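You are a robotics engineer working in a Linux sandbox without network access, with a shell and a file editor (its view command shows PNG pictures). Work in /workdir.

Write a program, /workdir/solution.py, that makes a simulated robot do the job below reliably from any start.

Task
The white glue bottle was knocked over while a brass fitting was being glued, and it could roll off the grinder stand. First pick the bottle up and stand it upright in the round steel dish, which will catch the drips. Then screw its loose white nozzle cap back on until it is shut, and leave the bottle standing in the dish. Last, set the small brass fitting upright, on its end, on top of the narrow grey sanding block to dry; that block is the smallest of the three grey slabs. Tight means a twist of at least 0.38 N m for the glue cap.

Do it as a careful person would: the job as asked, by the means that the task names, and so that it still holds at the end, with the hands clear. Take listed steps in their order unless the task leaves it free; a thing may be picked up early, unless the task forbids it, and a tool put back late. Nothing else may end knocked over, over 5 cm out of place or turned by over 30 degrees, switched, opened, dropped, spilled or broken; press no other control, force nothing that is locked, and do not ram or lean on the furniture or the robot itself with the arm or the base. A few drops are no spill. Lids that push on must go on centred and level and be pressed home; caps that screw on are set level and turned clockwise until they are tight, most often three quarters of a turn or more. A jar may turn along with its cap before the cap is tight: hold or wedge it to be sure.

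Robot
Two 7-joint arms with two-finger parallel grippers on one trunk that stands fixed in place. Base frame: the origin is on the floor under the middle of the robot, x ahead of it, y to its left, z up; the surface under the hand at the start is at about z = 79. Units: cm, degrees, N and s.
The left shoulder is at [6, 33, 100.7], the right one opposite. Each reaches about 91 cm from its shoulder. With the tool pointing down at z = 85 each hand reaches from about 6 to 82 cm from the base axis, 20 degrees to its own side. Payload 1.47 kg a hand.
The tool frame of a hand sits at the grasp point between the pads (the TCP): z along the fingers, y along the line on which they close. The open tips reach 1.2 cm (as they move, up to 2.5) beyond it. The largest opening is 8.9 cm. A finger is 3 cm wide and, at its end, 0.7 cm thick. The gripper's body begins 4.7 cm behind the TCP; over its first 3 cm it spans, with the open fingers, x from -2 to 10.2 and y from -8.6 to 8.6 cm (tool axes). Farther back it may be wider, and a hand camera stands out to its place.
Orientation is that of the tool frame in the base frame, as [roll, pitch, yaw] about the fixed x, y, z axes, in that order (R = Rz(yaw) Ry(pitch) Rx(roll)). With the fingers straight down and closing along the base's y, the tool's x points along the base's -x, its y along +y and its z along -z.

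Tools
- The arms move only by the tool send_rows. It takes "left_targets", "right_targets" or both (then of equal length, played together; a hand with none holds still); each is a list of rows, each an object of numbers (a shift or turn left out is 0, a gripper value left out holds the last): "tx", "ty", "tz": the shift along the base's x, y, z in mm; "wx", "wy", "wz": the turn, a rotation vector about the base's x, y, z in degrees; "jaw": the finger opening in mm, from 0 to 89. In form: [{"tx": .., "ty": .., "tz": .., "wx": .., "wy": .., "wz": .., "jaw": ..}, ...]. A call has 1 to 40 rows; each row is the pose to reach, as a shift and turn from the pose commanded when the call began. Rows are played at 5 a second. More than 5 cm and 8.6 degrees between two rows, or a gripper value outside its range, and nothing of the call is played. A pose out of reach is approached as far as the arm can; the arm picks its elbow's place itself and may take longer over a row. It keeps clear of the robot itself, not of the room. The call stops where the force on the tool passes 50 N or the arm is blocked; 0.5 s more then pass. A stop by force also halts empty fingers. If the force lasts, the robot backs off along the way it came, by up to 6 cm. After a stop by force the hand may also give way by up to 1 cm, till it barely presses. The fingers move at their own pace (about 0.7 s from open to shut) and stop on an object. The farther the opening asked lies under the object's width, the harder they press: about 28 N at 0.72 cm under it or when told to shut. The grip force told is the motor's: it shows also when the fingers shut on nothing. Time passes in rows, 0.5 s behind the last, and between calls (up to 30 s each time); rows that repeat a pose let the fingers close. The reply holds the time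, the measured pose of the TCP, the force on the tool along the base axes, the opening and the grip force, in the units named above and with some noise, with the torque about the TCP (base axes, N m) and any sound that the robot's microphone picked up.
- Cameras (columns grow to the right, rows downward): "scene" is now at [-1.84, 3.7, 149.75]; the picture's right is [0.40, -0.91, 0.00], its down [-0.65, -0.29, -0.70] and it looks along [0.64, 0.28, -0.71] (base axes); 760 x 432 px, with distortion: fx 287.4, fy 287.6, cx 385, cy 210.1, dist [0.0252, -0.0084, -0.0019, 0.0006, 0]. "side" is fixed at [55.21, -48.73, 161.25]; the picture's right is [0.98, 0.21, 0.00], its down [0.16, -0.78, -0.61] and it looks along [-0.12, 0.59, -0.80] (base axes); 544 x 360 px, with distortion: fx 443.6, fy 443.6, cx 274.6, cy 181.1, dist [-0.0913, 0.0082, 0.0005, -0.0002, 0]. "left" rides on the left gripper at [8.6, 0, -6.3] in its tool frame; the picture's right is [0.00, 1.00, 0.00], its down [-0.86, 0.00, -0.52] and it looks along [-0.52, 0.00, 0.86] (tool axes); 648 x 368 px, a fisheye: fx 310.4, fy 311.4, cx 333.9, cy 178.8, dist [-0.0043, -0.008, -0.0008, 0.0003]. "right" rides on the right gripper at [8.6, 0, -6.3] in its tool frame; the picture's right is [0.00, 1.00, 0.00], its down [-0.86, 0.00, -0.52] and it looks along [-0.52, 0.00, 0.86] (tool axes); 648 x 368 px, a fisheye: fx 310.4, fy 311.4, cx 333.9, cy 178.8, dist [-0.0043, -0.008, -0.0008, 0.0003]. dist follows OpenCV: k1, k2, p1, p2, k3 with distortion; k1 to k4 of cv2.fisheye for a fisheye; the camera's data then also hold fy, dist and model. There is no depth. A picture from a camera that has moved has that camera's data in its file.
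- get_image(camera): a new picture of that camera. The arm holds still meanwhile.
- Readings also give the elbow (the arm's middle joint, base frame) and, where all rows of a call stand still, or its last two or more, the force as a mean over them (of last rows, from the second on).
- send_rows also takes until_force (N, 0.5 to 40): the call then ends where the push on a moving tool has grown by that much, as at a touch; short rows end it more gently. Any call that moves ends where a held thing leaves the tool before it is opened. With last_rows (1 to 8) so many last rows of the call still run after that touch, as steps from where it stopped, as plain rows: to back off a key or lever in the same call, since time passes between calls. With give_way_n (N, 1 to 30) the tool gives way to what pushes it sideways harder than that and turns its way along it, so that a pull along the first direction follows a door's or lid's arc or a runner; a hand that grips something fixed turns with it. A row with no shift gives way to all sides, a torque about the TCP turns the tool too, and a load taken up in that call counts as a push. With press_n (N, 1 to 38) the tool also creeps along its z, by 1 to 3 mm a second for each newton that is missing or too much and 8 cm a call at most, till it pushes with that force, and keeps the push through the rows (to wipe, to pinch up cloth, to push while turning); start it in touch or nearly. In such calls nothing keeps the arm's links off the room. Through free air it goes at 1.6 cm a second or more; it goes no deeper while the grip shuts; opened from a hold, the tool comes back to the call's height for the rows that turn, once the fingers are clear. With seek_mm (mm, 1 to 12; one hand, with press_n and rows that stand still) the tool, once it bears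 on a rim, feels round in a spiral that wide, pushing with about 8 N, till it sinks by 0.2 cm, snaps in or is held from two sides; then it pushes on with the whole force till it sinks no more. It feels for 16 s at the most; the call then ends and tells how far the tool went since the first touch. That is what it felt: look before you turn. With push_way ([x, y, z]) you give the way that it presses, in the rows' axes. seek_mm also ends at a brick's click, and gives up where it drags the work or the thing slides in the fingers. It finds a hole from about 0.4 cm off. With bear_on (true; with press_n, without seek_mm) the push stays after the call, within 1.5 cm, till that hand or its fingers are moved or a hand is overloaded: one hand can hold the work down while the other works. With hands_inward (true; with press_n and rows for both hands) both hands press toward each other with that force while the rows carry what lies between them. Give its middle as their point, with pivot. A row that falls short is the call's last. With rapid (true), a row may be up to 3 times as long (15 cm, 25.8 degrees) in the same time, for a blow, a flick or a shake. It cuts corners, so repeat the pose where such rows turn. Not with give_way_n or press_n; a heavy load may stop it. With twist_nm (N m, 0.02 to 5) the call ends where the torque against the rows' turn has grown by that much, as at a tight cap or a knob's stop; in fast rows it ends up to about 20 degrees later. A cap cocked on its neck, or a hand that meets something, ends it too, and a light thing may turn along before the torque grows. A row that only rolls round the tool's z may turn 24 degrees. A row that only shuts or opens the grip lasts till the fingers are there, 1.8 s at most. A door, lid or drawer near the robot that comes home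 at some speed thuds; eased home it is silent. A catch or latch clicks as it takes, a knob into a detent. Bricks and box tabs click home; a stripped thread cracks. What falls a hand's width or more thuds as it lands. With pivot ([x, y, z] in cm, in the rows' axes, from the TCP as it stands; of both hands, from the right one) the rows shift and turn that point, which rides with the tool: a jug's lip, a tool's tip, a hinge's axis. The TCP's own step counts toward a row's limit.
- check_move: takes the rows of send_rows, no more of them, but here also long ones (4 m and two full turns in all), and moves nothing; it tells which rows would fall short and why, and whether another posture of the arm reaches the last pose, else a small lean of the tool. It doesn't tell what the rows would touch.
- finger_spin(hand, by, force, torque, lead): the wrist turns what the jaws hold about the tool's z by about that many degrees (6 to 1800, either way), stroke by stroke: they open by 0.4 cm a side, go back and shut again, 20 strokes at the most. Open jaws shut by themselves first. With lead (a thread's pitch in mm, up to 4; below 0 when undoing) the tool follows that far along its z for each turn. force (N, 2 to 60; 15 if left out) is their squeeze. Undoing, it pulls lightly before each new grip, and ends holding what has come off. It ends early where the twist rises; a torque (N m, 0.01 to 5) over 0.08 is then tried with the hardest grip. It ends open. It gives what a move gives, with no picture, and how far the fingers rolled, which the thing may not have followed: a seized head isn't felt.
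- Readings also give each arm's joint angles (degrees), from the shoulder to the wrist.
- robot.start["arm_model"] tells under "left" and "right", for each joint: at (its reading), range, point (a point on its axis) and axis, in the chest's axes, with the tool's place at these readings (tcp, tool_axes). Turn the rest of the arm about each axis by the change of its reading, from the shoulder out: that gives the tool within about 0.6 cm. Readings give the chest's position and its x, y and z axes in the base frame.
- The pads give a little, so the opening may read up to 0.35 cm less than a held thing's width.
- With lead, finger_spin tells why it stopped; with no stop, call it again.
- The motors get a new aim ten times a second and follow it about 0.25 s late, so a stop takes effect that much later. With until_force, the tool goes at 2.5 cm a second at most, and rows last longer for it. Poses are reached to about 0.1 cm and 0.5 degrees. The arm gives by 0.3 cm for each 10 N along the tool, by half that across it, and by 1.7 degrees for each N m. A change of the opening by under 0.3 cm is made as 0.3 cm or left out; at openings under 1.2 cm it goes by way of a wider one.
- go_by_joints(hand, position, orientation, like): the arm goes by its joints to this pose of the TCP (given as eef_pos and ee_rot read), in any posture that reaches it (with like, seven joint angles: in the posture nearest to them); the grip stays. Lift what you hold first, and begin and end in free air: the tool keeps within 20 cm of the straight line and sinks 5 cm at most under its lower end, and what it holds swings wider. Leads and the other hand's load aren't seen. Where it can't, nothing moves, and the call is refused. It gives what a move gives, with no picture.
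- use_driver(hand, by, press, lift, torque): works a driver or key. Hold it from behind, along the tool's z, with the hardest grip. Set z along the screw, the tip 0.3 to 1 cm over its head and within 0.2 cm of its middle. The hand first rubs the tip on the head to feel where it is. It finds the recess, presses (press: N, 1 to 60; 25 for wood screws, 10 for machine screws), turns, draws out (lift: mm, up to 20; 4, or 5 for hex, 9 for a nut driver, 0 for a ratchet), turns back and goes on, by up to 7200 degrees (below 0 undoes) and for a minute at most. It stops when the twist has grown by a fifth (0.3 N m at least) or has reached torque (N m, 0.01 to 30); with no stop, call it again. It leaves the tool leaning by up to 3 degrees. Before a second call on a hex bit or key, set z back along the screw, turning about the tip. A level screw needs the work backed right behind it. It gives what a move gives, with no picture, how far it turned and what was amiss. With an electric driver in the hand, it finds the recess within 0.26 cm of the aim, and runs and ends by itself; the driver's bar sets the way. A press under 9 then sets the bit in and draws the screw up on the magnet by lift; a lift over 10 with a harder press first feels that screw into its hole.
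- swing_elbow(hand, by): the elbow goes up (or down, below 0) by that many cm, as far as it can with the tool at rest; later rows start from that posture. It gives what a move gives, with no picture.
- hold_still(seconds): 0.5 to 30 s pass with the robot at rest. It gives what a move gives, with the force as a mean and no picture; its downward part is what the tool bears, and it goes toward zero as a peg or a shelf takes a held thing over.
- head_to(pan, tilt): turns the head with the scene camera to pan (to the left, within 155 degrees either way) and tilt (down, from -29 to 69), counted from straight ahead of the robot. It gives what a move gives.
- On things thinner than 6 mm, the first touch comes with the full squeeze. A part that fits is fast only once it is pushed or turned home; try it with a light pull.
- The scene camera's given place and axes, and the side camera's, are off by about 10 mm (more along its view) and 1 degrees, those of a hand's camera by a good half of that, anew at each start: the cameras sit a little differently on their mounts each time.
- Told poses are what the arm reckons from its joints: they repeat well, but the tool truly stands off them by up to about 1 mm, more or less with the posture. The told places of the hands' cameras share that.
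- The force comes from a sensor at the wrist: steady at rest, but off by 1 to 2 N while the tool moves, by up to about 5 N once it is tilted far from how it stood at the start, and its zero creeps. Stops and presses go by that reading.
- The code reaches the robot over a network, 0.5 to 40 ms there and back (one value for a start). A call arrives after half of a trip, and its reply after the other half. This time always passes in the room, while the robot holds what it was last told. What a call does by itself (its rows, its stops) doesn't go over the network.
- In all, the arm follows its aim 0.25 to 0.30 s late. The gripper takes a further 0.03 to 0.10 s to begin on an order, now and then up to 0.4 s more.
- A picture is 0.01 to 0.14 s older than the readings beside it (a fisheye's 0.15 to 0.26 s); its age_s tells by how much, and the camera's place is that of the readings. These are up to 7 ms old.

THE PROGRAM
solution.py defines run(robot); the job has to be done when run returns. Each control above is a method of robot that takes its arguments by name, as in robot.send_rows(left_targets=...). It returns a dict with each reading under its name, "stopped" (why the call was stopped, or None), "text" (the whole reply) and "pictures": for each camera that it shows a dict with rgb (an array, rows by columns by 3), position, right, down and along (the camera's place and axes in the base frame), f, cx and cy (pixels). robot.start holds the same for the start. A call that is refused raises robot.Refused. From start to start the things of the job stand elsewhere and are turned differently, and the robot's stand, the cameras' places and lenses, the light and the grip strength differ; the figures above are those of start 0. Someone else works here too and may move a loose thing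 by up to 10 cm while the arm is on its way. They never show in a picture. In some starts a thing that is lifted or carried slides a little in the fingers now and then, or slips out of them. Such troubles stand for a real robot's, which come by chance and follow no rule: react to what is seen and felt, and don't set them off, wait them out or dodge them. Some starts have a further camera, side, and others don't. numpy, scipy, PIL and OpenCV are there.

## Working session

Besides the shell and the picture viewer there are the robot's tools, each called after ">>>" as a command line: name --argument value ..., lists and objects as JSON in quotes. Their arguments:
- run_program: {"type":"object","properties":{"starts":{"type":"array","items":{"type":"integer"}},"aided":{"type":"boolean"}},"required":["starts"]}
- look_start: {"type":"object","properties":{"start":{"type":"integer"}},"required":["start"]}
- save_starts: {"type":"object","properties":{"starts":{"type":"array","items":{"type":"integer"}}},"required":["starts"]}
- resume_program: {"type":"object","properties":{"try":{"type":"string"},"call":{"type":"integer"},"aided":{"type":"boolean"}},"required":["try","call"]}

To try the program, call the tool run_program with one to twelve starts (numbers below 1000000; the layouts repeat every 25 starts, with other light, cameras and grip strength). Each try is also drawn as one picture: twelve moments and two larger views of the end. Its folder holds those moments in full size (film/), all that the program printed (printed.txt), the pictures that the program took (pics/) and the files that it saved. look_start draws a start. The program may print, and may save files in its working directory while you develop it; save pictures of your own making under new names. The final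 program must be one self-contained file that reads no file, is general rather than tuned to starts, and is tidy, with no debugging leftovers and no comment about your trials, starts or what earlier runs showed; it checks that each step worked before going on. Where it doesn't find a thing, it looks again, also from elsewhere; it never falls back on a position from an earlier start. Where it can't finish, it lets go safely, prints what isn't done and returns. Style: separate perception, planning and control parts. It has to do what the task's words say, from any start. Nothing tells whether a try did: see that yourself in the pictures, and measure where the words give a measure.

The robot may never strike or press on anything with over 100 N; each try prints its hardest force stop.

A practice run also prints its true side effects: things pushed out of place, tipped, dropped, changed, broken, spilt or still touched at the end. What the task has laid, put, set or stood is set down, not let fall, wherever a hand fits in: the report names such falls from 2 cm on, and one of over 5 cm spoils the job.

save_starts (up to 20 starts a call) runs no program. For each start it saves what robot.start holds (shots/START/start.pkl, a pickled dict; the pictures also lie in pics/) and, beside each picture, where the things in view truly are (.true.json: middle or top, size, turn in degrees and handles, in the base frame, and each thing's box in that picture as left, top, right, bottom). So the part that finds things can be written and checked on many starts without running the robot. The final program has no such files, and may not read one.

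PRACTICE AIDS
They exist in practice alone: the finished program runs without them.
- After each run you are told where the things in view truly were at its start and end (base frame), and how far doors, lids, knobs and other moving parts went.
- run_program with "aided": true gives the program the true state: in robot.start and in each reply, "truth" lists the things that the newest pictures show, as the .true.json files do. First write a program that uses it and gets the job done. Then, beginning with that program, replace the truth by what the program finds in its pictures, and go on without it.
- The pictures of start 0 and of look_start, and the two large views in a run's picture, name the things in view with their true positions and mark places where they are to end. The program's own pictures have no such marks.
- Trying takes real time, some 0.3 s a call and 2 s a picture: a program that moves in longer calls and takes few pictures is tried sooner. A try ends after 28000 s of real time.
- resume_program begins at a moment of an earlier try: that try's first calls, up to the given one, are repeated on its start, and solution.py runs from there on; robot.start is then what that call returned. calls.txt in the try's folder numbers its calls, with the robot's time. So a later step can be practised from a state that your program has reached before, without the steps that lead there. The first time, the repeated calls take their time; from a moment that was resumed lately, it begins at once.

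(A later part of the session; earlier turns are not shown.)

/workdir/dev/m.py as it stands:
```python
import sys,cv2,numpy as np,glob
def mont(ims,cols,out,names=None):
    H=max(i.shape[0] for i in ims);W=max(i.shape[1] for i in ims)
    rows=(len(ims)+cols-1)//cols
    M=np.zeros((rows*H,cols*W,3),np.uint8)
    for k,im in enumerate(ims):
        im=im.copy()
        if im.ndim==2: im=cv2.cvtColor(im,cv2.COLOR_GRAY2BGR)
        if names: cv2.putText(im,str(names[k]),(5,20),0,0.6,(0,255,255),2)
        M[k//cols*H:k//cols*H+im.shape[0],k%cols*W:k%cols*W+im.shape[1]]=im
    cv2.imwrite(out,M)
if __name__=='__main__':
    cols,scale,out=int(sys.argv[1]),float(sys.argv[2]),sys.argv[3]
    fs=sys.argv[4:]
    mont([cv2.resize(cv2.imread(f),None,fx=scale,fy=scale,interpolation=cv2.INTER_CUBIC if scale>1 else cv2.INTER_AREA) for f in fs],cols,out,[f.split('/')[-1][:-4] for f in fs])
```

```bash
cd /workdir; cat $(ls -td runs/*/ | head -1)log.txt | cut -c1-220 | head -70
```

```text
101s c72 survey 68s  block [72.8  1.6 83.8] 0 l dish [ 52.9 -10.6  81.1] 0 bottle [39.4 10.1 82.6] 90 ue cap [40.  -9.9 81.1] 0 itting [50.   5.9 80.6] 0
133s c73 route right [40.  10.1 92.3] yaw-0 lean-21 1.1s (22, 3.1)
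140s c76 find glue bottle right True [0.79] err [0.15 0.19 0.09] tilt 90.0/90 true [39.3, 10.1, 82.6]
149s c82 grip glue bottle [0.82] [8.15 0.18 3.69] [-0.94 -0.   -0.34] 7.14 27.7 err [0.25 0.21 0.1 ] tilt 90.7/90 true [39.3, 10.2, 84.5]
149s c82 route right [ 51.7 -10.2  94.3] yaw-48 lean70 0.2s (22, 0.4)
156s c84 route left [ 51.  -14.  101.6] yaw60 lean-20 1.5s (31, 1.0)
162s c85 setback: the robot refused send_rows: row 1 steps farther than a row can; nothing moved
164s c86 while drawing back: the left hand did not get through its move: it fell short
164s c86 route right [40.1 10.3 86.4] yaw-0 lean-21 13.5s None
180s c87 stop send_rows stopped in row 11 (right hand): the force on the tool changed by as much as was asked; the commanded pose now lies on the row's line, as far along as the tool got [('right', [51.77, -10.06, 89.78]
277s c158 survey 56s  block [72.7  1.5 83.8] 0 bottle [ 53.  -11.2  87.3] 0 ue cap [ 40.  -10.   81.1] 0 itting [50.   5.9 80.6] 0
277s c158 setback: the steel dish was not found
386s c222 survey 57s  block [72.8  1.6 83.8] 0 ue cap [40.  -9.9 81.1] 0 itting [50.   6.  80.6] 0
386s c222 setback: the glue bottle was not found
495s c286 survey 41s  block [72.8  1.5 83.8] 0 ue cap [ 40.  -10.   81.1] 0 itting [49.9  6.  80.6] 0
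495s c286 setback: the glue bottle was not found
604s c350 survey 51s  block [72.7  1.6 83.9] 0 ue cap [40.  -9.9 81.1] 0 itting [50.   5.9 80.6] 0
604s c350 setback: the glue bottle was not found
712s c414 survey 58s  block [72.7  1.5 83.8] 0 ue cap [ 40.  -10.   81.1] 0 itting [50.   5.9 80.6] 0
712s c414 setback: the glue bottle was not found
820s c478 survey 46s  block [72.8  1.6 83.8] 0 bottle [ 53.  -11.2  87.3] 0 ue cap [40.  -9.9 81.1] 0 itting [50.   6.  80.6] 0
820s c478 setback: the steel dish was not found
820s c478 not done: stand the glue bottle in the dish; screw the cap on; stand the brass fitting on the block
820s c478 end, real 1626
```

```bash
cd /workdir; sed -n 83,89p runs/012_start0/calls.txt | cut -c1-300; ls runs/012_start0/film | head -20; python3 dev/m.py 3 0.7 /tmp/a.png $(ls runs/012_start0/film/* | head -3) $(ls runs/012_start0/pics/0{76,82}*_right.png runs/012_start0/pics/0{77,83}*_right.png 2>/dev/null)
```

```text
83 154.4 s send_rows
84 155.8 s send_rows
85 162.5 s send_rows
86 163.5 s send_rows
87 179.6 s send_rows
88 180.5 s send_rows
89 182.9 s send_rows
00_0s.png
01_22s.png
02_44s.png
03_77s.png
04_133s.png
05_180s.png
06_228s.png
07_309s.png
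08_385s.png
09_527s.png
10_671s.png
11_820s.png
```

View /tmp/a.png

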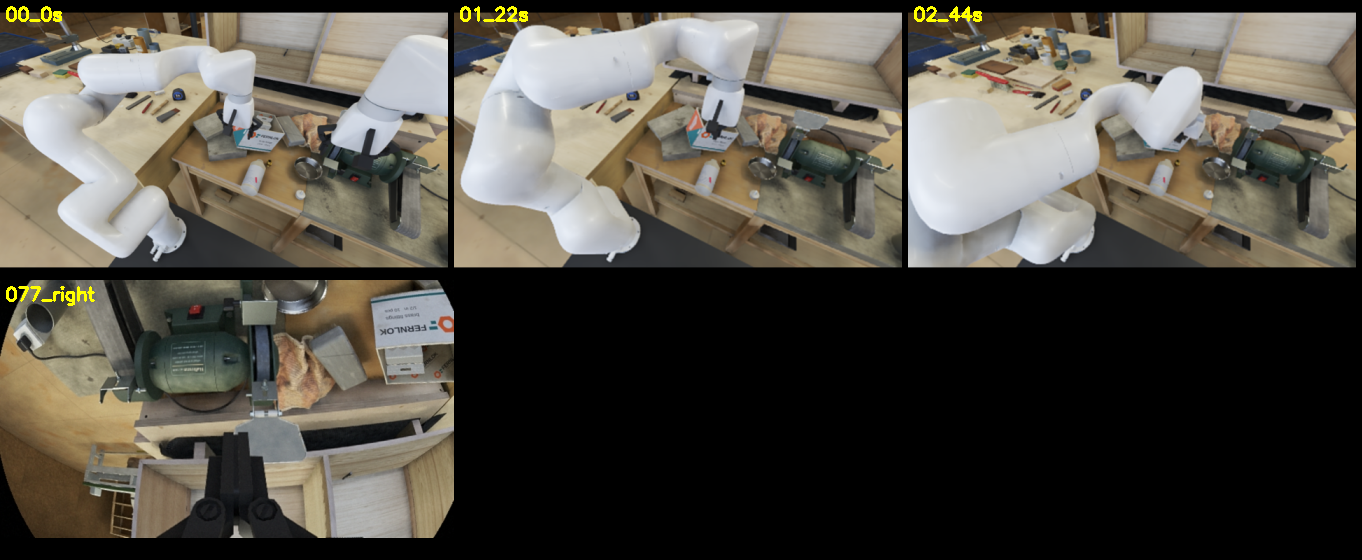

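```bash
cd /workdir; ls; wc -l src/*; cat build.sh; cat dev/tail.py; cat dev/common.py
```

```text
__pycache__
build.sh
dev
pics
runs
shots
solution.py
src
start0
  201 src/1a_models.py
   70 src/1b_shapes.py
   34 src/1c_things.py
  186 src/2a_views.py
  156 src/2b_find.py
  107 src/2c_scene.py
  311 src/3_planning.py
  105 src/4_control.py
  363 src/5_job.py
 1533 total
#!/bin/sh
# build.sh [dev]: concatenates src/*.py (plus dev hooks) into solution.py
cd /workdir; cat src/*.py > solution.py; [ "$1" = dev ] && cat dev/tail.py >> solution.py; python3 -m py_compile solution.py


# ---- dev hooks ----
import pickle as _pk, time as _tm, traceback as _tb
np.set_printoptions(precision=2, suppress=True, linewidth=200)
_N={BOTTLE:'wood glue bottle',CAP:'glue cap',FITTING:'brass fitting',DISH:'steel parts dish',BLOCK:'grey sanding block'}
_J=[None]; _log=open('log.txt','w'); _n=[0]
def L(*a): print(f"{_J[0].rig.readings['t']:.0f}s c{_n[0]}",*a,file=_log,flush=True)
def _truth(th):
    for t in _J[0].rig.readings.get('truth') or []:
        if t['name']==_N[th]: return t
def _err(th,pose):
    t=_truth(th)
    if not t: return f"at {th.centre(pose)} tilt {pose.tilt:.0f}"
    return f"err {th.centre(pose)-t['centre']} tilt {pose.tilt:.1f}/{t['tilt']} true {t['centre']}"
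def _wrap(cls,name,after):
    f=getattr(cls,name)
    def g(*a,**k):
        t=_tm.time(); r=f(*a,**k); after(r,_tm.time()-t,*a,**k); return r
    setattr(cls,name,g)
def _call(r,dt,rig,control,**k):
    _n[0]+=1
    if r: L('stop',control,r,[ (h,rig.readings[h+'_eef_pos'],rig.readings[h+'_ft_force']) for h in SIDE if h+'_targets' in k])
_wrap(Rig,'call',_call)
_merits=[]
_bo=best_of
def best_of(s,least=0.5):
    s=list(s); _merits[:]=sorted([round(float(x.merit),2) for x in s])[::-1][:3]; return _bo(s,least)
def _c(t): c=coordinates(t); return f"{t.p.round(1)} yaw{c[5]:.0f} lean{np.hypot(c[3],c[4])*-np.sign(t.R[2,0]):.0f}"
def _look(v,dt,job,hand):
    r=job.rig.readings; st={k:x for k,x in r.items() if k not in('pictures','text')}
    _pk.dump((hand,r['pictures'][hand],st,job.mounts.get(hand),v.other_arm,{t.name:(p.p,p.R) for t,p in job.scene.poses.items()}),open(f'v{_n[0]:03d}.pkl','wb'))
_wrap(Job,'look',_look)
def _sv(r,dt,s,v):
    L(f'survey {dt:.0f}s',*[f"{t.name[-6:]} {t.centre(p).round(1)} {p.tilt:.0f}" for t,p in s.poses.items()])
    _pk.dump(({k.name:(p.p,p.R) for k,p in s.poses.items()},s.relief),open('scene.pkl','wb'))
    _pk.dump((_J[0].mounts,{k.name:(p.p,p.R) for k,p in s.poses.items()},s.relief),open(f'scene{_n[0]:03d}.pkl','wb'))
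_wrap(Scene,'survey',_sv)
_wrap(Scene,'find_again',lambda r,dt,s,th,v:L('find',th.name,v.hand,r,_merits,_err(th,s.poses[th])))
def _mg(r,dt,j,h,v):
    g=j.rig.grips[h]; L('grip',g.thing.name,_merits,g.pose.p,g.pose.axis,j.rig.opening(h),j.rig.readings[h+'_finger_force'],_err(g.thing,j.rig.tool(h)@g.pose))
_wrap(Job,'measure_grip',_mg)
def _rt(r,dt,pl,st,goal,oa,**k):
    if r is None or dt>1 or goal.p[2]<108: L(f'route {st.hand} {_c(goal)} {dt:.1f}s',r and (len(r),round(float(pl.hand_clearance(st,r,(),oa)),1)))
_wrap(Planner,'route',_rt)
def _aim(r,dt,j,h,first):
    t=_truth(BOTTLE); L('aim',_merits,(r@j.rig.grips[h].pose).p,t and t['centre'])
_wrap(Job,'aim_cap',_aim)
_wrap(Job,'thread_holds',lambda r,dt,j,h,f:L('holds',r,f,j.rig.readings.get(h+'_mean force')))
_wrap(Job,'grip_cap_anew',lambda r,dt,j,h,f:L('regrip',j.rig.tool(h).p,j.rig.readings[h+'_ft_force'],j.rig.opening(h)))
_print=print
def print(*a,**k):
    _print(*a,**k)
    if 'file' not in k: L(*a)
def run(robot):
    _J[0]=Job(robot); t=_tm.time()
    _J[0].run(); L('end, real',round(_tm.time()-t))
import sys,glob,pickle,time,os,json
sys.path.insert(0,'/workdir/dev')
from m import mont
exec(''.join(open(f).read() for f in sorted(glob.glob('/workdir/src/*.py'))))
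np.set_printoptions(precision=2,suppress=True,linewidth=200)
def rpy(a): return Rotation.from_euler('xyz',a,degrees=True).as_matrix()
def survey(run,cal=True):
    S=pickle.load(open(f'/workdir/runs/{run}/survey.pkl','rb')); V=[]; T={}
    for h,pic,st in S:
        V.append(View(h,pic,Pose(st[h+'_eef_pos'],rpy(st[h+'_ee_rot'])),st[h+'_width'],np.zeros(6),np.array([[0,0,0,1.]])))
        T.update({t['name']:t for t in st['truth']})
    f=f'/workdir/runs/{run}/cal.pkl'
    if not os.path.exists(f):
        t=time.time(); M={h:calibrate([v for v in V if v.hand==h]) for h in SIDE}; t1=time.time()
        H=measure_relief(V); print(run,M,t1-t,time.time()-t1); pickle.dump((M,H),open(f,'wb'))
    M,H=pickle.load(open(f,'rb'))
    for v in V: v.remount(M[v.hand])
    return V,H,T
def hm(H,k=3):
    im=cv2.applyColorMap(np.clip((np.nan_to_num(H)-78)*7,0,255).astype(np.uint8),cv2.COLORMAP_TURBO); im[np.isnan(H)]=0
    return cv2.resize(im[::-1,::-1],None,fx=k,fy=k,interpolation=0)
RUNS=['011_start19','011_start8','011_start2','011_start21']
N={BOTTLE:'wood glue bottle',CAP:'glue cap',FITTING:'brass fitting',DISH:'steel parts dish',BLOCK:'grey sanding block'}
def overlay(s,P,v,size=300,zoom=1.25):
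    c=P(s.middle); u=v.project(c); half=int(310*zoom*max(s.radius,s.height/2)/length(v.pose.p-c))+4; k=size/(2*half)
    M=np.array([[k,0,size/2-k*u[0]],[0,k,size/2-k*u[1]]]); src=v.rgb[...,::-1].copy(); src[...,0][v.clear==0]=150
    im=cv2.warpAffine(src,M,(size,size),flags=cv2.INTER_CUBIC)
    p,d=s.outline(P.inverse()(v.pose.p),0.1*s.radius+0.1)
    for q in v.project(P(p)): cv2.circle(im,tuple(np.rint(M@[*q,1]).astype(int).tolist()),1,(0,0,255),-1)
    return im
def desc(st):
    c=coordinates(st.tool); return f"{st.hand[0]} p{st.tool.p.round(1)} yaw{c[5]:.0f} lean{np.hypot(c[3],c[4])*-np.sign(st.tool.R[2,0]):.0f} q{st.joints.round().astype(int)}"
def planner(r):
    st=pickle.load(open(f'runs/{r}/survey.pkl','rb'))[0][2]; arms={h:Arm(st,h) for h in SIDE}
    P,H=pickle.load(open(f'runs/{r}/scene.pkl','rb')); S=Scene(); S.set_relief(H+0.3); S.poses={t:Pose(*P[t.name]) for t in N}
    return Planner(arms,S),S
```

```bash
cd /workdir; cat src/1a_models* src/1b_shapes* src/1c_things*
```

```text
"""Stand the glue bottle in the dish, screw its cap on, and set the brass fitting on the sanding block.

The file has five parts: models, perception, planning, control, and the job that joins them.
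Lengths are in cm, angles in degrees, forces in N, and places in the robot's base frame.
"""
import itertools
from dataclasses import dataclass, replace
from functools import lru_cache

import cv2
import numpy as np
from scipy import ndimage
from scipy.optimize import least_squares
from scipy.spatial.distance import cdist
from scipy.spatial.transform import Rotation

# ======================================================================================
# Models: geometry, the things of the job, and the robot
# ======================================================================================

X, Y, Z = np.eye(3)
TOOL_DOWN = np.diag([-1.0, 1.0, -1.0])
SIDE = {"left": 1, "right": -1}
OTHER = {"left": "right", "right": "left"}
TABLE_Z = 79.0
FULL_OPENING = 8.9


class Setback(Exception):
    """A step did not work; the job looks again and tries anew."""


def length(vectors):
    return np.linalg.norm(vectors, axis=-1)


def unit(vectors):
    return vectors / (length(vectors)[..., None] + 1e-12)


def rotation(rotvec):
    return cv2.Rodrigues(np.radians(np.asarray(rotvec, float)))[0]


def rotation_vector(matrix):
    return Rotation.from_matrix(matrix).as_rotvec(degrees=True)


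def angle_between(a, b):
    return np.degrees(np.arctan2(length(np.cross(a, b)), a @ b))


def swing(a, b):
    """The smallest rotation vector that takes direction a to direction b."""
    axis = np.cross(a, b)
    return (unit(axis) if length(axis) > 1e-9 else X) * angle_between(a, b)


def wrapped(angle):
    return (angle + 180) % 360 - 180


def heading(yaw):
    return rotation(yaw * Z) @ X


def bearing(vector):
    return np.degrees(np.arctan2(vector[1], vector[0]))


def tool_axes(yaw, lean=0.0):
    """Fingers down, camera on the side opposite to `yaw`; `lean` swings the fingertips toward `yaw`."""
    return rotation(yaw * Z) @ rotation(-lean * Y) @ TOOL_DOWN


class Pose:
    """A place `p` with axes `R`. Calling it maps points from its own frame to the outer one."""

    def __init__(self, p, R=np.eye(3)):
        self.p = np.array(p, float)
        self.R = R

    def __call__(self, points):
        return self.p + np.asarray(points, float) @ self.R.T

    def __matmul__(self, other):
        return Pose(self(other.p), self.R @ other.R)

    @property
    def axis(self):
        return self.R[:, 2]

    @property
    def tilt(self):
        return angle_between(self.axis, Z)

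    def inverse(self):
        return Pose(-self.p @ self.R, self.R.T)

    def shifted(self, shift):
        return Pose(self.p + shift, self.R)

    def backed(self, distance):
        return self.shifted(-distance * self.axis)

    def turned(self, rotvec, about):
        turn = rotation(rotvec)
        return Pose(about + turn @ (self.p - about), turn @ self.R)


def capsule(a, b, radius):
    """A row of spheres (x, y, z, r) from a to b."""
    a, b = np.asarray(a, float), np.asarray(b, float)
    count = int(np.ceil(length(b - a) / radius)) + 1
    return np.c_[np.linspace(a, b, count), np.full(count, radius)]


def placed(spheres, pose):
    return np.c_[pose(spheres[:, :3]), spheres[:, 3]]


def sphere_distance(points, spheres):
    """How far each point lies outside the nearest of the spheres."""
    return (cdist(points.reshape(-1, 3), spheres[:, :3]) - spheres[:, 3]).min(1).reshape(points.shape[:-1])


def finger_reach(opening):
    """How far the fingertips stand out beyond the TCP."""
    return np.interp(opening, [2.0, 4.0, 6.0, FULL_OPENING], [2.5, 2.35, 2.05, 1.2])


@lru_cache(maxsize=64)
def gripper_spheres(opening):
    """The gripper with its camera as spheres in the tool frame."""
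    tip = finger_reach(opening)
    parts = [capsule([0, 0, -10], [0, 0, -16], 4.2), capsule([5, 0, -12], [7.5, 0, -10], 2.2)]
    for side in (-1, 1):
        pad = side * (opening / 2 + 0.5)
        parts += [capsule([x, pad, tip - 0.55], [x, pad + side * 0.2, tip - 4.5], 0.6) for x in (-1, 1)]
        parts += [capsule([0, pad + side * 1.0, tip - 5.5], [0, pad + side * 2.0, tip - 7.5], 1.7),
                  capsule([0, pad + side * 1.5, tip - 8.0], [0, side * 4.0, -10.5], 2.0),
                  [[0, side * 2.0, -9.5, 3.8], [-4.5, side * 1.3, -10.5, 2.9], [9.0, side * 0.8, -7.2, 2.7]]]
    return np.vstack(parts)


class Arm:
    """Kinematics of one arm, from the model that the robot gives."""

    def __init__(self, start, hand):
        model = start["arm_model"][hand]
        chest = Pose(start["chest position"], np.array(start["chest axes"]).T)
        self.zero = np.array(model["at"])
        self.limits = np.array(model["range"]).T + [[3], [-3]]
        self.points = chest(model["point"])
        self.axes = unit(np.array(model["axis"]) @ chest.R.T)
        self.tool = chest @ Pose(model["tcp"], np.array(model["tool_axes"]).T)

    def forward(self, joints):
        """The tool's pose, with a point on each joint's axis and those axes."""
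        R, shift, points, axes = np.eye(3), np.zeros(3), [], []
        for point, axis, change in zip(self.points, self.axes, joints - self.zero):
            points.append(R @ point + shift)
            axes.append(R @ axis)
            R = R @ rotation(axis * change)
            shift = points[-1] - R @ point
        return Pose(shift, R) @ self.tool, np.array(points), np.array(axes)

    def rolled(self, joints, goal):
        """The joints with the last one set so that the tool is spun about its own axis like `goal`."""
        tool, _, axes = self.forward(joints)
        aligned = rotation(swing(tool.axis, goal.axis)) @ tool.R
        roll = bearing(aligned.T @ goal.R[:, 0]) * np.sign(axes[6] @ tool.axis)
        return np.r_[joints[:6], wrapped(joints[6] + roll)]

    def solve(self, goal, joints, rounds=8, any_roll=False):
        """The joints nearest to the given ones that reach `goal`, or None.
        With `any_roll` the last joint may go round the other way."""
        for _ in range(rounds):
            tool, points, axes = self.forward(joints)
            miss = np.r_[goal.p - tool.p, 20 * cv2.Rodrigues(goal.R @ tool.R.T)[0].ravel()]
            if length(miss) < 0.1:
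                return joints
            jacobian = np.vstack([np.cross(axes, tool.p - points).T, 20 * axes.T])
            step = jacobian.T @ np.linalg.solve(jacobian @ jacobian.T + np.eye(6), miss)
            joints = joints + np.degrees(step) * min(1, 0.4 / np.abs(step).max())
            roll = wrapped(joints[6])
            joints = joints.clip(*self.limits)
            if any_roll:
                joints[6] = roll
        return None

    def link_spheres(self, joints):
        """The arm from above the elbow to the flange as spheres."""
        tool, points, axes = self.forward(joints)
        shoulder, elbow, wrist = points[0], points[3], points[4]
        bend = wrist - axes[4] * ((wrist - elbow) @ axes[4])
        return np.vstack([capsule((shoulder + elbow) / 2, elbow, 7.0), capsule(bend, wrist, 5.5),
                          capsule(wrist - 2.5 * axes[5], wrist + 2.5 * axes[5], 5.0),
                          capsule(tool([0, 0, -25]), tool([0, 0, -18]), 4.6)])


class RoundShape:
    """A solid of revolution about its own z. `profile` lists (radius, height) from the foot up."""

    CELL = 0.05

    def __init__(self, profile):
        profile = np.array(profile, float)
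        self.corners = np.vstack([[0, profile[0, 1]], profile, [0, profile[-1, 1]]])
        self.normals = unit(np.diff(self.corners, axis=0))[:, ::-1] * [1, -1]
        self.radius, self.height = profile.max(0)
        self.middle = np.array([0, 0, self.height / 2])
        section = np.zeros(np.rint(profile.max(0) / self.CELL).astype(int)[::-1] + 1, np.uint8)
        cv2.fillPoly(section, [np.rint(self.corners / self.CELL).astype(np.int32)], 1)
        section = np.pad(section, ((1, 1), (0, 1))) > 0
        self.field = self.CELL * (ndimage.distance_transform_edt(~section) - ndimage.distance_transform_edt(section))
        rings = np.vstack([np.linspace(a, b, int(length(b - a) / 2) + 1, endpoint=False)
                           for a, b in zip(self.corners[1:], self.corners[2:])])
        self.surface = np.array([r * heading(yaw) + h * Z for r, h in rings for yaw in range(0, 360, 30)])

    def distance(self, points):
        """How far points, in the shape's own frame, lie outside it (below 0: inside)."""
        cells = np.stack([points[..., 2] / self.CELL + 1, length(points[..., :2]) / self.CELL], -1)
        nearest = np.rint(cells).astype(int).clip(0, np.array(self.field.shape) - 1)
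        return self.field[nearest[..., 0], nearest[..., 1]] + self.CELL * length(cells - nearest)

    def outline(self, eye, spacing):
        """Points of the edges that are seen from `eye`, with the directions of those edges."""
        points, directions = [], []
        for (r, h), below, above in zip(self.corners[1:-1], self.normals, self.normals[1:]):
            angles = np.linspace(0, 2 * np.pi, int(2 * np.pi * r / spacing) + 2)[:-1]
            out = np.c_[np.cos(angles), np.sin(angles), 0 * angles]
            first, second = (n[0] * (out @ eye - r) + n[1] * (eye[2] - h) > 0 for n in (below, above))
            edge = (first != second) | (first & second & (below @ above < 0.5))
            points.append(r * out[edge] + h * Z)
            directions.append(np.cross(Z, out[edge]))
        for low, high, normal in zip(self.corners, self.corners[1:], self.normals):
            cosine = (normal @ low - normal[1] * eye[2]) / (normal[0] * length(eye[:2]) + 1e-9)
            count = int(round(length(high - low) / spacing))
            if abs(cosine) < 1 and count:
                steps = low + (np.arange(count)[:, None] + 0.5) / count * (high - low)
                for side in (-1, 1):
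                    plane = np.array([heading(bearing(eye) + side * np.degrees(np.arccos(cosine))), Z])
                    points.append(steps @ plane)
                    directions.append(np.tile(unit(high - low) @ plane, (count, 1)))
        points, directions = np.vstack(points), np.vstack(directions)
        sight = points + np.geomspace(0.4, self.height + self.radius, 20)[:, None, None] * unit(eye - points)
        seen = self.distance(sight).min(0) > -0.08
        return points[seen], directions[seen]


class SlabShape:
    """A box that lies on its own x-y plane."""

    def __init__(self, size):
        self.size = np.array(size, float)
        self.radius, self.height = length(self.size[:2]) / 2, self.size[2]
        self.middle = np.array([0, 0, self.height / 2])
        self.surface = self.middle + self.size * list(itertools.product((-0.5, 0.5), repeat=3))

    def distance(self, points):
        beyond = np.abs(points - self.middle) - self.size / 2
        return length(beyond.clip(0)) + np.minimum(beyond.max(-1), 0)

    def outline(self, eye, spacing):
        """Points along the rim of the top face, with the rim's directions."""
        corners = self.size * [[0.5, 0.5, 1], [-0.5, 0.5, 1], [-0.5, -0.5, 1], [0.5, -0.5, 1]]
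        sides = [np.linspace(a, b, int(length(b - a) / spacing))[1:-1] for a, b in zip(corners, np.roll(corners, 1, 0))]
        return np.vstack(sides), np.vstack([np.tile(unit(side[-1] - side[0]), (len(side), 1)) for side in sides])


@dataclass(frozen=True)
class Thing:
    name: str
    shape: object
    rests: tuple        # for each way it can lie: its tilt, and the height at which it is best seen
    colour: tuple       # weights of log RGB that make it stand out; None if only its edges do
    contrast: float     # by how much it then stands out at least
    width: float = 0.0  # between the fingers

    def resting(self, tilt, yaw, spot):
        """Its pose with its middle over `spot` and its lowest point at the height of that spot."""
        R = rotation(yaw * Z) @ rotation(tilt * Y)
        return Pose(spot - (R @ self.shape.middle) * [1, 1, 0] - (self.shape.surface @ R[2]).min() * Z, R)

    def centre(self, pose):
        return pose(self.shape.middle)

    def lowest(self, pose):
        return pose(self.shape.surface)[:, 2].min()


WHITE, BRASS, GREY = (0, 0, 1), (-1, 2, -1), (-1, 0, 1)
DISH_FLOOR = 1.4
BOTTLE = Thing("glue bottle", RoundShape([(3.55, 0), (3.62, 13.1), (1.55, 15.95), (1.55, 16.6)]),
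               rests=((90, 3.6), (0, 9.0)), colour=WHITE, contrast=0.4, width=7.15)
CAP = Thing("glue cap", RoundShape([(1.8, 0), (1.8, 1.6), (0.55, 1.65), (0.3, 4.2)]),
            rests=((0, 1.5), (90, 1.8), (120, 1.5)), colour=WHITE, contrast=0.35, width=3.6)
FITTING = Thing("brass fitting", RoundShape([(1.05, 0), (1.05, 3.2), (0.6, 3.2), (0.6, 0.1)]),
                rests=((0, 1.6), (90, 1.1)), colour=BRASS, contrast=0.2, width=2.5)
DISH = Thing("steel dish", RoundShape([(4.2, 0), (6.0, 4.2), (5.7, 4.2), (4.95, DISH_FLOOR)]),
             rests=((0, 4.1),), colour=None, contrast=0.1)
BLOCK = Thing("sanding block", SlabShape((19.7, 8.0, 4.0)), rests=((0, 3.9),), colour=GREY, contrast=0.2)
```

```bash
cd /workdir; cat src/2a_views* src/2b_find*
```

```text
# ======================================================================================
# Perception: cameras, the relief of the bench, and finding the things
# ======================================================================================

class View:
    """One picture of a hand camera, with the means to go between pixels and places."""

    def __init__(self, hand, picture, tool, opening, mount, other_arm):
        axes = np.array([picture[name] for name in ("right", "down", "along")]).T
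        self.hand = hand
        self.tool = tool
        self.other_arm = other_arm
        self.told = Pose(picture["position"], Rotation.from_matrix(axes).as_matrix())
        self.focal = np.array([picture["f"], picture["fy"]])
        self.centre = np.array([picture["cx"], picture["cy"]])
        self.lens = np.r_[picture["dist"][::-1], 1.0]
        self.rgb = np.ascontiguousarray(picture["rgb"], np.uint8)
        self.smooth = cv2.GaussianBlur(self.rgb.astype(np.float32), (0, 0), 0.7)
        self.remount(mount)
        self.clear = (length(self.pixels() - self.centre) < 1.02 * self.focal[0]).astype(np.uint8)
        self.hide_fingers(opening)

    def remount(self, mount):
        """Correct the told camera pose by `mount`: a turn and a shift in the camera's own axes."""
        self.pose = self.told @ Pose(mount[3:], rotation(mount[:3]))

    def pixels(self):
        return np.indices(self.rgb.shape[:2])[::-1].transpose(1, 2, 0)

    def project(self, points):
        local = (points - self.pose.p) @ self.pose.R
        radius = length(local[..., :2]) + 1e-9
        angle = np.arctan2(radius, local[..., 2])
        bent = angle * np.polyval(self.lens, np.minimum(angle, 1.3) ** 2)
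        return local[..., :2] * (bent / radius)[..., None] * self.focal + self.centre

    def own_rays(self, pixels):
        """Directions of pixels in the camera's own axes."""
        offset = (pixels - self.centre) / self.focal
        angle = bent = length(offset)
        for _ in range(5):
            angle = bent / np.polyval(self.lens, angle ** 2)
        return np.concatenate([unit(offset) * np.sin(angle)[..., None], np.cos(angle)[..., None]], -1)

    def sees(self, points):
        """Which of the points fall on the unhidden part of the picture."""
        column, row = np.moveaxis(np.rint(self.project(points)).astype(int), -1, 0)
        rows, columns = self.clear.shape
        inside = (row >= 0) & (row < rows) & (column >= 0) & (column < columns)
        return inside & (self.clear[row * inside, column * inside] > 0)

    def hide_fingers(self, opening):
        tip = finger_reach(opening)
        for side in (-1, 1):
            for inner, outer, far, near in ((-0.1, 1.3, 0.2, -3), (-0.1, 1.8, -2.2, -6), (-0.7, 2.6, -4.6, -8)):
                across = side * (opening / 2 + np.array([inner, outer]))
                box = self.tool(list(itertools.product((-1.7, 1.7), across, (tip + far, tip + near))))
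                cv2.fillConvexPoly(self.clear, cv2.convexHull(np.rint(self.project(box)).astype(np.int32)), 0)


def sample(image, pixels, mode=cv2.INTER_LINEAR):
    return cv2.remap(image, pixels.astype(np.float32), None, mode)


def calibrate(views):
    """The mount error of one camera: features must meet in space, most of them on the table."""
    sift = cv2.SIFT_create(contrastThreshold=0.015)
    features = []
    for view in views:
        mask = cv2.erode(view.clear, np.ones((11, 11), np.uint8))
        points, marks = sift.detectAndCompute(cv2.cvtColor(view.rgb, cv2.COLOR_RGB2GRAY), mask)
        if len(points) > 20:
            features.append((view, view.own_rays(np.array([point.pt for point in points]) - 0.25), marks))
    matches = []
    for (a, rays_a, marks_a), (b, rays_b, marks_b) in itertools.combinations(features, 2):
        pairs = np.array([(best.queryIdx, best.trainIdx) for best, second
                          in cv2.BFMatcher().knnMatch(marks_a, marks_b, 2) if best.distance < 0.7 * second.distance])
        if len(pairs) > 8 and length(a.told.p - b.told.p) > 3:
            matches.append((a, rays_a[pairs[:, 0]], b, rays_b[pairs[:, 1]]))

    def misfit(mount, table_weight):
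        for view in views:
            view.remount(mount)
        terms = [0.7 * mount]
        for a, rays_a, b, rays_b in matches:
            rays_a, rays_b = rays_a @ a.pose.R.T, rays_b @ b.pose.R.T
            plane_a, plane_b = (np.cross(b.pose.p - a.pose.p, rays) for rays in (rays_a, rays_b))
            across = np.cross(rays_a, rays_b)
            distance = (plane_b * across).sum(1) / (across ** 2).sum(1)
            terms += [a.focal[0] * (plane_a * rays_b).sum(1) / np.hypot(length(plane_a), length(plane_b)),
                      table_weight * (a.pose.p[2] + distance * rays_a[:, 2] - TABLE_Z)]
        return np.concatenate(terms)

    mount = np.zeros(6)
    for scale, table_weight in ((3.0, 0), (1.0, 0), (0.4, 2)):
        mount = least_squares(misfit, mount, args=(table_weight,), loss="cauchy", f_scale=scale, max_nfev=40).x
    for view in views:
        view.remount(mount)
    return mount


def stereo_ranges(view, partner, rays):
    """The distance along each of the view's rays, by matching within the planes that hold both cameras."""
    per_radian, disparities = 300, 160
    base = partner.pose.p - view.pose.p
    normal = unit(np.cross(view.pose.axis, base))
    axes = np.array([unit(base), normal, np.cross(unit(base), normal)])
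    local = rays @ axes.T
    along, around = np.arcsin(local[..., 0].clip(-1, 1)), np.arctan2(local[..., 1], local[..., 2])
    origin = np.array([along.min() - disparities / per_radian, around.min()])
    a, b = np.meshgrid(np.arange(origin[0], along.max(), 1 / per_radian),
                       np.arange(origin[1], around.max(), 1 / per_radian))
    directions = np.dstack([np.sin(a), np.cos(a) * np.sin(b), np.cos(a) * np.cos(b)]) @ axes
    images, clear = [], []
    for each in (view, partner):
        pixels = each.project(each.pose.p + directions)
        images.append(sample((255 * (each.smooth / 255) ** 0.7).astype(np.uint8), pixels))
        clear.append(sample(each.clear, pixels, cv2.INTER_NEAREST) > 0)
    matcher = cv2.StereoSGBM_create(0, disparities, 3, P1=150, P2=1200, disp12MaxDiff=1, uniquenessRatio=10,
                                    speckleWindowSize=120, speckleRange=2, preFilterCap=31,
                                    mode=cv2.STEREO_SGBM_MODE_HH4)
    shift = matcher.compute(*images).astype(np.float32) / 16
    source = (np.arange(shift.shape[1]) - shift).clip(0, shift.shape[1] - 1).astype(int)
    shift[~clear[0] | ~np.take_along_axis(clear[1], source, 1)] = 0
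    parallax = sample(shift, (np.dstack([along, around]) - origin) * per_radian, cv2.INTER_NEAREST) / per_radian
    return np.where(parallax > 0.01, length(base) * np.cos(along - parallax) / np.sin(parallax.clip(0.01)), np.nan)


class Grid:
    """Square cells over a level rectangle."""

    def __init__(self, low, high, step):
        self.low, self.step = np.array(low, float), step
        self.shape = tuple(np.rint((np.array(high) - self.low) / step).astype(int) + 1)
        self.xy = self.low + step * np.indices(self.shape).transpose(1, 2, 0)

    def points(self, z):
        return np.dstack([self.xy, np.broadcast_to(z, self.shape)])

    def cells(self, points):
        cells = np.rint((points[..., :2] - self.low) / self.step).astype(int).clip(0, np.array(self.shape) - 1)
        return cells[..., 0], cells[..., 1]


BENCH = Grid((24, -66), (100, 60), 0.5)
WORK_AREA = Grid((24, -50), (88, 46), 0.25)


def measure_relief(views):
    """The height of the topmost surface over each cell of BENCH; NaN where nothing was seen."""
    def remoteness(a, b):
        apart = length(a.pose.p - b.pose.p)
        return apart + 15 * length(a.pose.axis - b.pose.axis) + 100 * (apart < 3)

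    scans, cloud = [], []
    for view in views:
        rays = view.own_rays(view.pixels()) @ view.pose.R.T
        for partner in sorted(views, key=lambda other: remoteness(view, other))[:2]:
            if remoteness(view, partner) < 20:
                ranges = stereo_ranges(view, partner, rays).astype(np.float32)
                scans.append((view, ranges))
                points = (view.pose.p + rays * ranges[..., None])[::2, ::2].reshape(-1, 3)
                cloud.append(points[((points > [*BENCH.low, TABLE_Z - 1]) & (points < [*BENCH.xy[-1, -1], 130])).all(1)])
    cloud = np.concatenate(cloud)
    cloud = cloud[np.unique(np.floor(cloud / 0.4) @ [1, 1e3, 1e6], return_index=True)[1]]
    support, conflict = np.zeros((2, len(cloud)))
    for view, ranges in scans:
        seen = view.sees(cloud)
        column, row = np.rint(view.project(cloud[seen])).astype(int).T
        beyond = ranges[row, column] - length(cloud[seen] - view.pose.p)
        support[seen] += np.abs(beyond) < 0.6
        conflict[seen] += beyond > 1.5
    cloud = cloud[(support >= 3) & (support > conflict)]
    relief = np.full(BENCH.shape, np.nan)
    np.fmax.at(relief, BENCH.cells(cloud), cloud[:, 2])
    return relief


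def tidied(relief):
    """The relief with unseen cells filled from their neighbours, and without stray specks."""
    nearest_seen = ndimage.distance_transform_edt(np.isnan(relief), return_distances=False, return_indices=True)
    relief = relief[tuple(nearest_seen)]
    relief = np.minimum(relief, ndimage.rank_filter(relief, -4, size=5))
    return np.where(relief < TABLE_Z + 6, ndimage.grey_opening(relief, 4), relief)


@dataclass
class Sighting:
    """A fitted pose, and how well the pictures bear it out (about 0.3 by chance, 1 at best)."""
    pose: Pose
    merit: float


def scan_edges(shape, pose, views, frame, reach, hidden):
    """Edge strength across the projected outline, every half pixel up to `reach` pixels to each side;
    by how many pixels each outline point moves for a shift or turn about the axes of `frame`;
    and the number of outline points, seen or not."""
    offsets = np.arange(-reach - 0.5, reach + 0.75, 0.5)[:, None]
    strengths, gains, total = [np.zeros((0, len(offsets) - 2))], [np.zeros((0, 6))], 0
    for view in views:
        eye = pose.inverse()(view.pose.p)
        points, directions = shape.outline(eye, max(0.04 * shape.radius, length(eye - shape.middle) / 70))
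        points, directions = pose(points), directions @ pose.R.T
        seen = view.sees(points) & ~hidden(view, points)
        if not seen.any():
            continue
        total += len(points)
        points, directions = points[seen], directions[seen]
        pixels = view.project(points)
        slopes = np.stack([100 * (view.project(points + 0.01 * axis) - pixels) for axis in (X, Y, Z)], -1)
        along = unit(np.einsum("nij,nj->ni", slopes, directions))
        across = along[:, ::-1] * [1, -1]
        lines = sum(sample(view.smooth, (pixels + step * along)[:, None] + offsets * across[:, None])
                    for step in (-1.5, 0, 1.5)) / 3
        strengths.append(length(lines[:, 2:] - lines[:, :-2]) / (lines.mean((1, 2))[:, None] + 30))
        pull = np.einsum("ni,nij->nj", across, slopes)
        gains.append(np.c_[pull @ frame, np.radians(np.cross(points - pose(shape.middle), pull)) @ frame])
    return np.vstack(strengths), np.vstack(gains), total


def fit_outline(shape, guess, views, doubt, hidden, frame=np.eye(3)):
    """Fit the shape's outline to the edges in the views.
    `doubt` says how far the guess may be off: three shifts and three turns, in the axes of `frame`."""
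    doubt = np.array(doubt, float)

    def moved(change):
        shift, turn = frame @ (change * doubt)[:3], frame @ (change * doubt)[3:]
        return guess.turned(turn, guess(shape.middle)).shifted(shift)

    change, trials = np.zeros(6), np.random.default_rng(0).normal(size=(700, 6))
    trials[0] = 0
    for spread, blur, reach in ((1.0, 4.0, 40), (0.35, 2.0, 16), (0.12, 1.0, 8)):
        strength, gain, _ = scan_edges(shape, moved(change), views, frame, reach, hidden)
        if len(gain) < 12:
            return Sighting(guess, 0.0)
        evidence = ndimage.gaussian_filter1d(strength / (strength + 0.08), 2 * blur, axis=1)
        index = np.rint(2 * (reach + (spread * trials * doubt) @ gain.T)).astype(int).clip(0, 4 * reach)
        change = change + spread * trials[evidence[np.arange(len(gain)), index].sum(1).argmax()]

    for window in (2.5, 1.5, 1.0, 1.0):
        strength, gain, total = scan_edges(shape, moved(change), views, frame, 6, hidden)
        if len(gain) < 12:
            return Sighting(guess, 0.0)
        left, level, right = strength[:, :-2], strength[:, 1:-1], strength[:, 2:]
        offsets = np.arange(-5.5, 5.75, 0.5) + 0.25 * (right - left) / (2 * level - left - right).clip(1e-6)
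        weights = ((level >= left) & (level > right)) * level / (level + 0.08) / (1 + (offsets / window) ** 2) ** 2
        best = (np.arange(len(gain)), weights.argmax(1))
        weight, miss, gain = weights[best], offsets[best].clip(-6, 6), gain * doubt
        change = change + np.linalg.solve(gain.T * weight @ gain + np.eye(6), gain.T @ (weight * miss) - change)
    hits = (np.abs(miss) < 1.2) & (level[best] > 0.03) & (level[best] >= 0.7 * strength[:, 7:-7].max(1))
    return Sighting(moved(change), hits.sum() / max(len(hits), 0.3 * total))


def bore_shows(pose, views):
    """Whether the fitting's dark bore is seen where its upper end should be."""
    ring = np.array([heading(yaw) for yaw in range(0, 360, 30)])
    points = pose(FITTING.shape.height * Z + np.array([0.25 * ring, 0.85 * ring]))
    tones = [np.median(sample(view.smooth, view.project(points))[..., 0], 1) for view in views if view.sees(points[0, 0])]
    return bool(tones) and np.median([bore / (rim + 1) for bore, rim in tones]) < 0.6


def fit_resting(thing, guess, views, hidden, tilt_doubt=0.0):
    """Fit a thing that lies or stands on a level support."""
    yaw_doubt = 25 / thing.shape.radius if guess.tilt > 45 or thing is BLOCK else 0
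    doubt = (0.5, 0.5, 0.3 if thing is BLOCK else 0.03, tilt_doubt, tilt_doubt, yaw_doubt)
    sighting = fit_outline(thing.shape, guess, views, doubt, hidden)
    if thing is FITTING and guess.tilt < 45:
        sighting.merit *= 1.5 if bore_shows(sighting.pose, views) else 0.5
    return sighting


def top_view(thing, views, grid, z):
    """How strongly each cell at height `z` looks like the thing, in nearly all views that see it."""
    layers, points = [], grid.points(z)
    for view in views:
        tones = np.log(view.smooth + 8)
        if thing.colour:
            cue = tones @ np.array(thing.colour, np.float32)
        else:
            cue = cv2.morphologyEx(tones[..., 2], cv2.MORPH_GRADIENT, np.ones((3, 3))).clip(0, 0.8)
        cue -= np.median(cue[view.clear > 0])
        layers.append(np.where(view.sees(points), sample(cue, view.project(points)), np.inf))
    count = np.isfinite(layers).sum(0)
    lowest = np.take_along_axis(np.sort(layers, 0), (count // 4)[None], 0)[0]
    return np.where(count > 0, lowest, 0).astype(np.float32)


def contrast_map(picture, step, section):
    """How far the cells under `section` stand out from those round it, on its weaker sides."""
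    gap = ndimage.distance_transform_edt(~ndimage.binary_fill_holes(section)) * step
    rows, columns = np.indices(section.shape) - len(section) // 2
    sector = np.floor(np.arctan2(rows, columns) / (2 * np.pi) * 6) % 6
    contrasts = []
    for k in range(6):
        inside, around = (mask & (sector == k) for mask in (section, (gap > 0.5) & (gap < 1.5)))
        contrasts.append(cv2.filter2D(picture, -1, inside / max(inside.sum(), 1) - around / around.sum()))
    return np.sort(contrasts, 0)[:4].mean(0)


def propose(thing, rest, picture, grid, allowed):
    """The cells and yaws at which a top view looks most like the thing at this rest, with their contrasts."""
    tilt, level = rest
    half = grid.step * np.ceil((max(thing.shape.radius, thing.shape.height / 2) * 1.15 + 1.5) / grid.step)
    patch = Grid((-half, -half), (half, half), grid.step).points(level)
    yaws = np.arange(0, 360, 10 if half > 6 else 30) if tilt or thing is BLOCK else [0]
    sections = [thing.shape.distance(thing.resting(tilt, yaw, np.zeros(3)).inverse()(patch)) < 0.05 for yaw in yaws]
    contrast = np.array([contrast_map(picture, grid.step, section) for section in sections])
    best = np.where(allowed, contrast.max(0), 0)
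    peaks = np.argwhere((best == ndimage.maximum_filter(best, int(half / grid.step))) & (best > 0.5 * thing.contrast))
    peaks = sorted(map(tuple, peaks), key=lambda cell: -best[cell])[:4]
    return [(cell, yaws[contrast[(..., *cell)].argmax()], best[cell]) for cell in peaks]


def search_round(thing, views, grid, support, allowed, hidden):
    """Sightings of a round thing, in any of its rests, on a support at the given height."""
    for tilt, level in thing.rests:
        picture = top_view(thing, views, grid, support + level)
        for cell, yaw, contrast in propose(thing, (tilt, level), picture, grid, allowed):
            spot = np.r_[grid.xy[cell], support]
            nearest = sorted((view for view in views if view.sees(spot + level * Z)),
                             key=lambda view: length(view.pose.p - spot))[:6]
            for turn in (0, 180) if tilt else (0,):
                sighting = fit_resting(thing, thing.resting(tilt, yaw + turn, spot), nearest, hidden)
                yield Sighting(sighting.pose, sighting.merit * min(1, contrast / thing.contrast))


def search_block(views, relief, hidden):
    """Sightings of the block, as a grey plateau of its size in the relief."""
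    height = ndimage.median_filter(np.nan_to_num(relief, nan=TABLE_Z), 3)
    raised = (height > TABLE_Z + BLOCK.shape.height - 1) & (height < TABLE_Z + 3 * BLOCK.shape.height)
    picture = top_view(BLOCK, views, BENCH, height) - np.float32(0.3) * ~raised
    underside = ndimage.median_filter(height, 9) - BLOCK.shape.height - 0.4
    for cell, yaw, _ in propose(BLOCK, BLOCK.rests[0], picture, BENCH, raised):
        yield fit_resting(BLOCK, BLOCK.resting(0, yaw, np.r_[BENCH.xy[cell], underside[cell]]), views, hidden)


def best_of(sightings, least=0.5):
    """The pose of the best sighting, or None if even that is doubtful."""
    best = max(sightings, key=lambda sighting: sighting.merit, default=None)
    return best.pose if best and best.merit >= least else None
```

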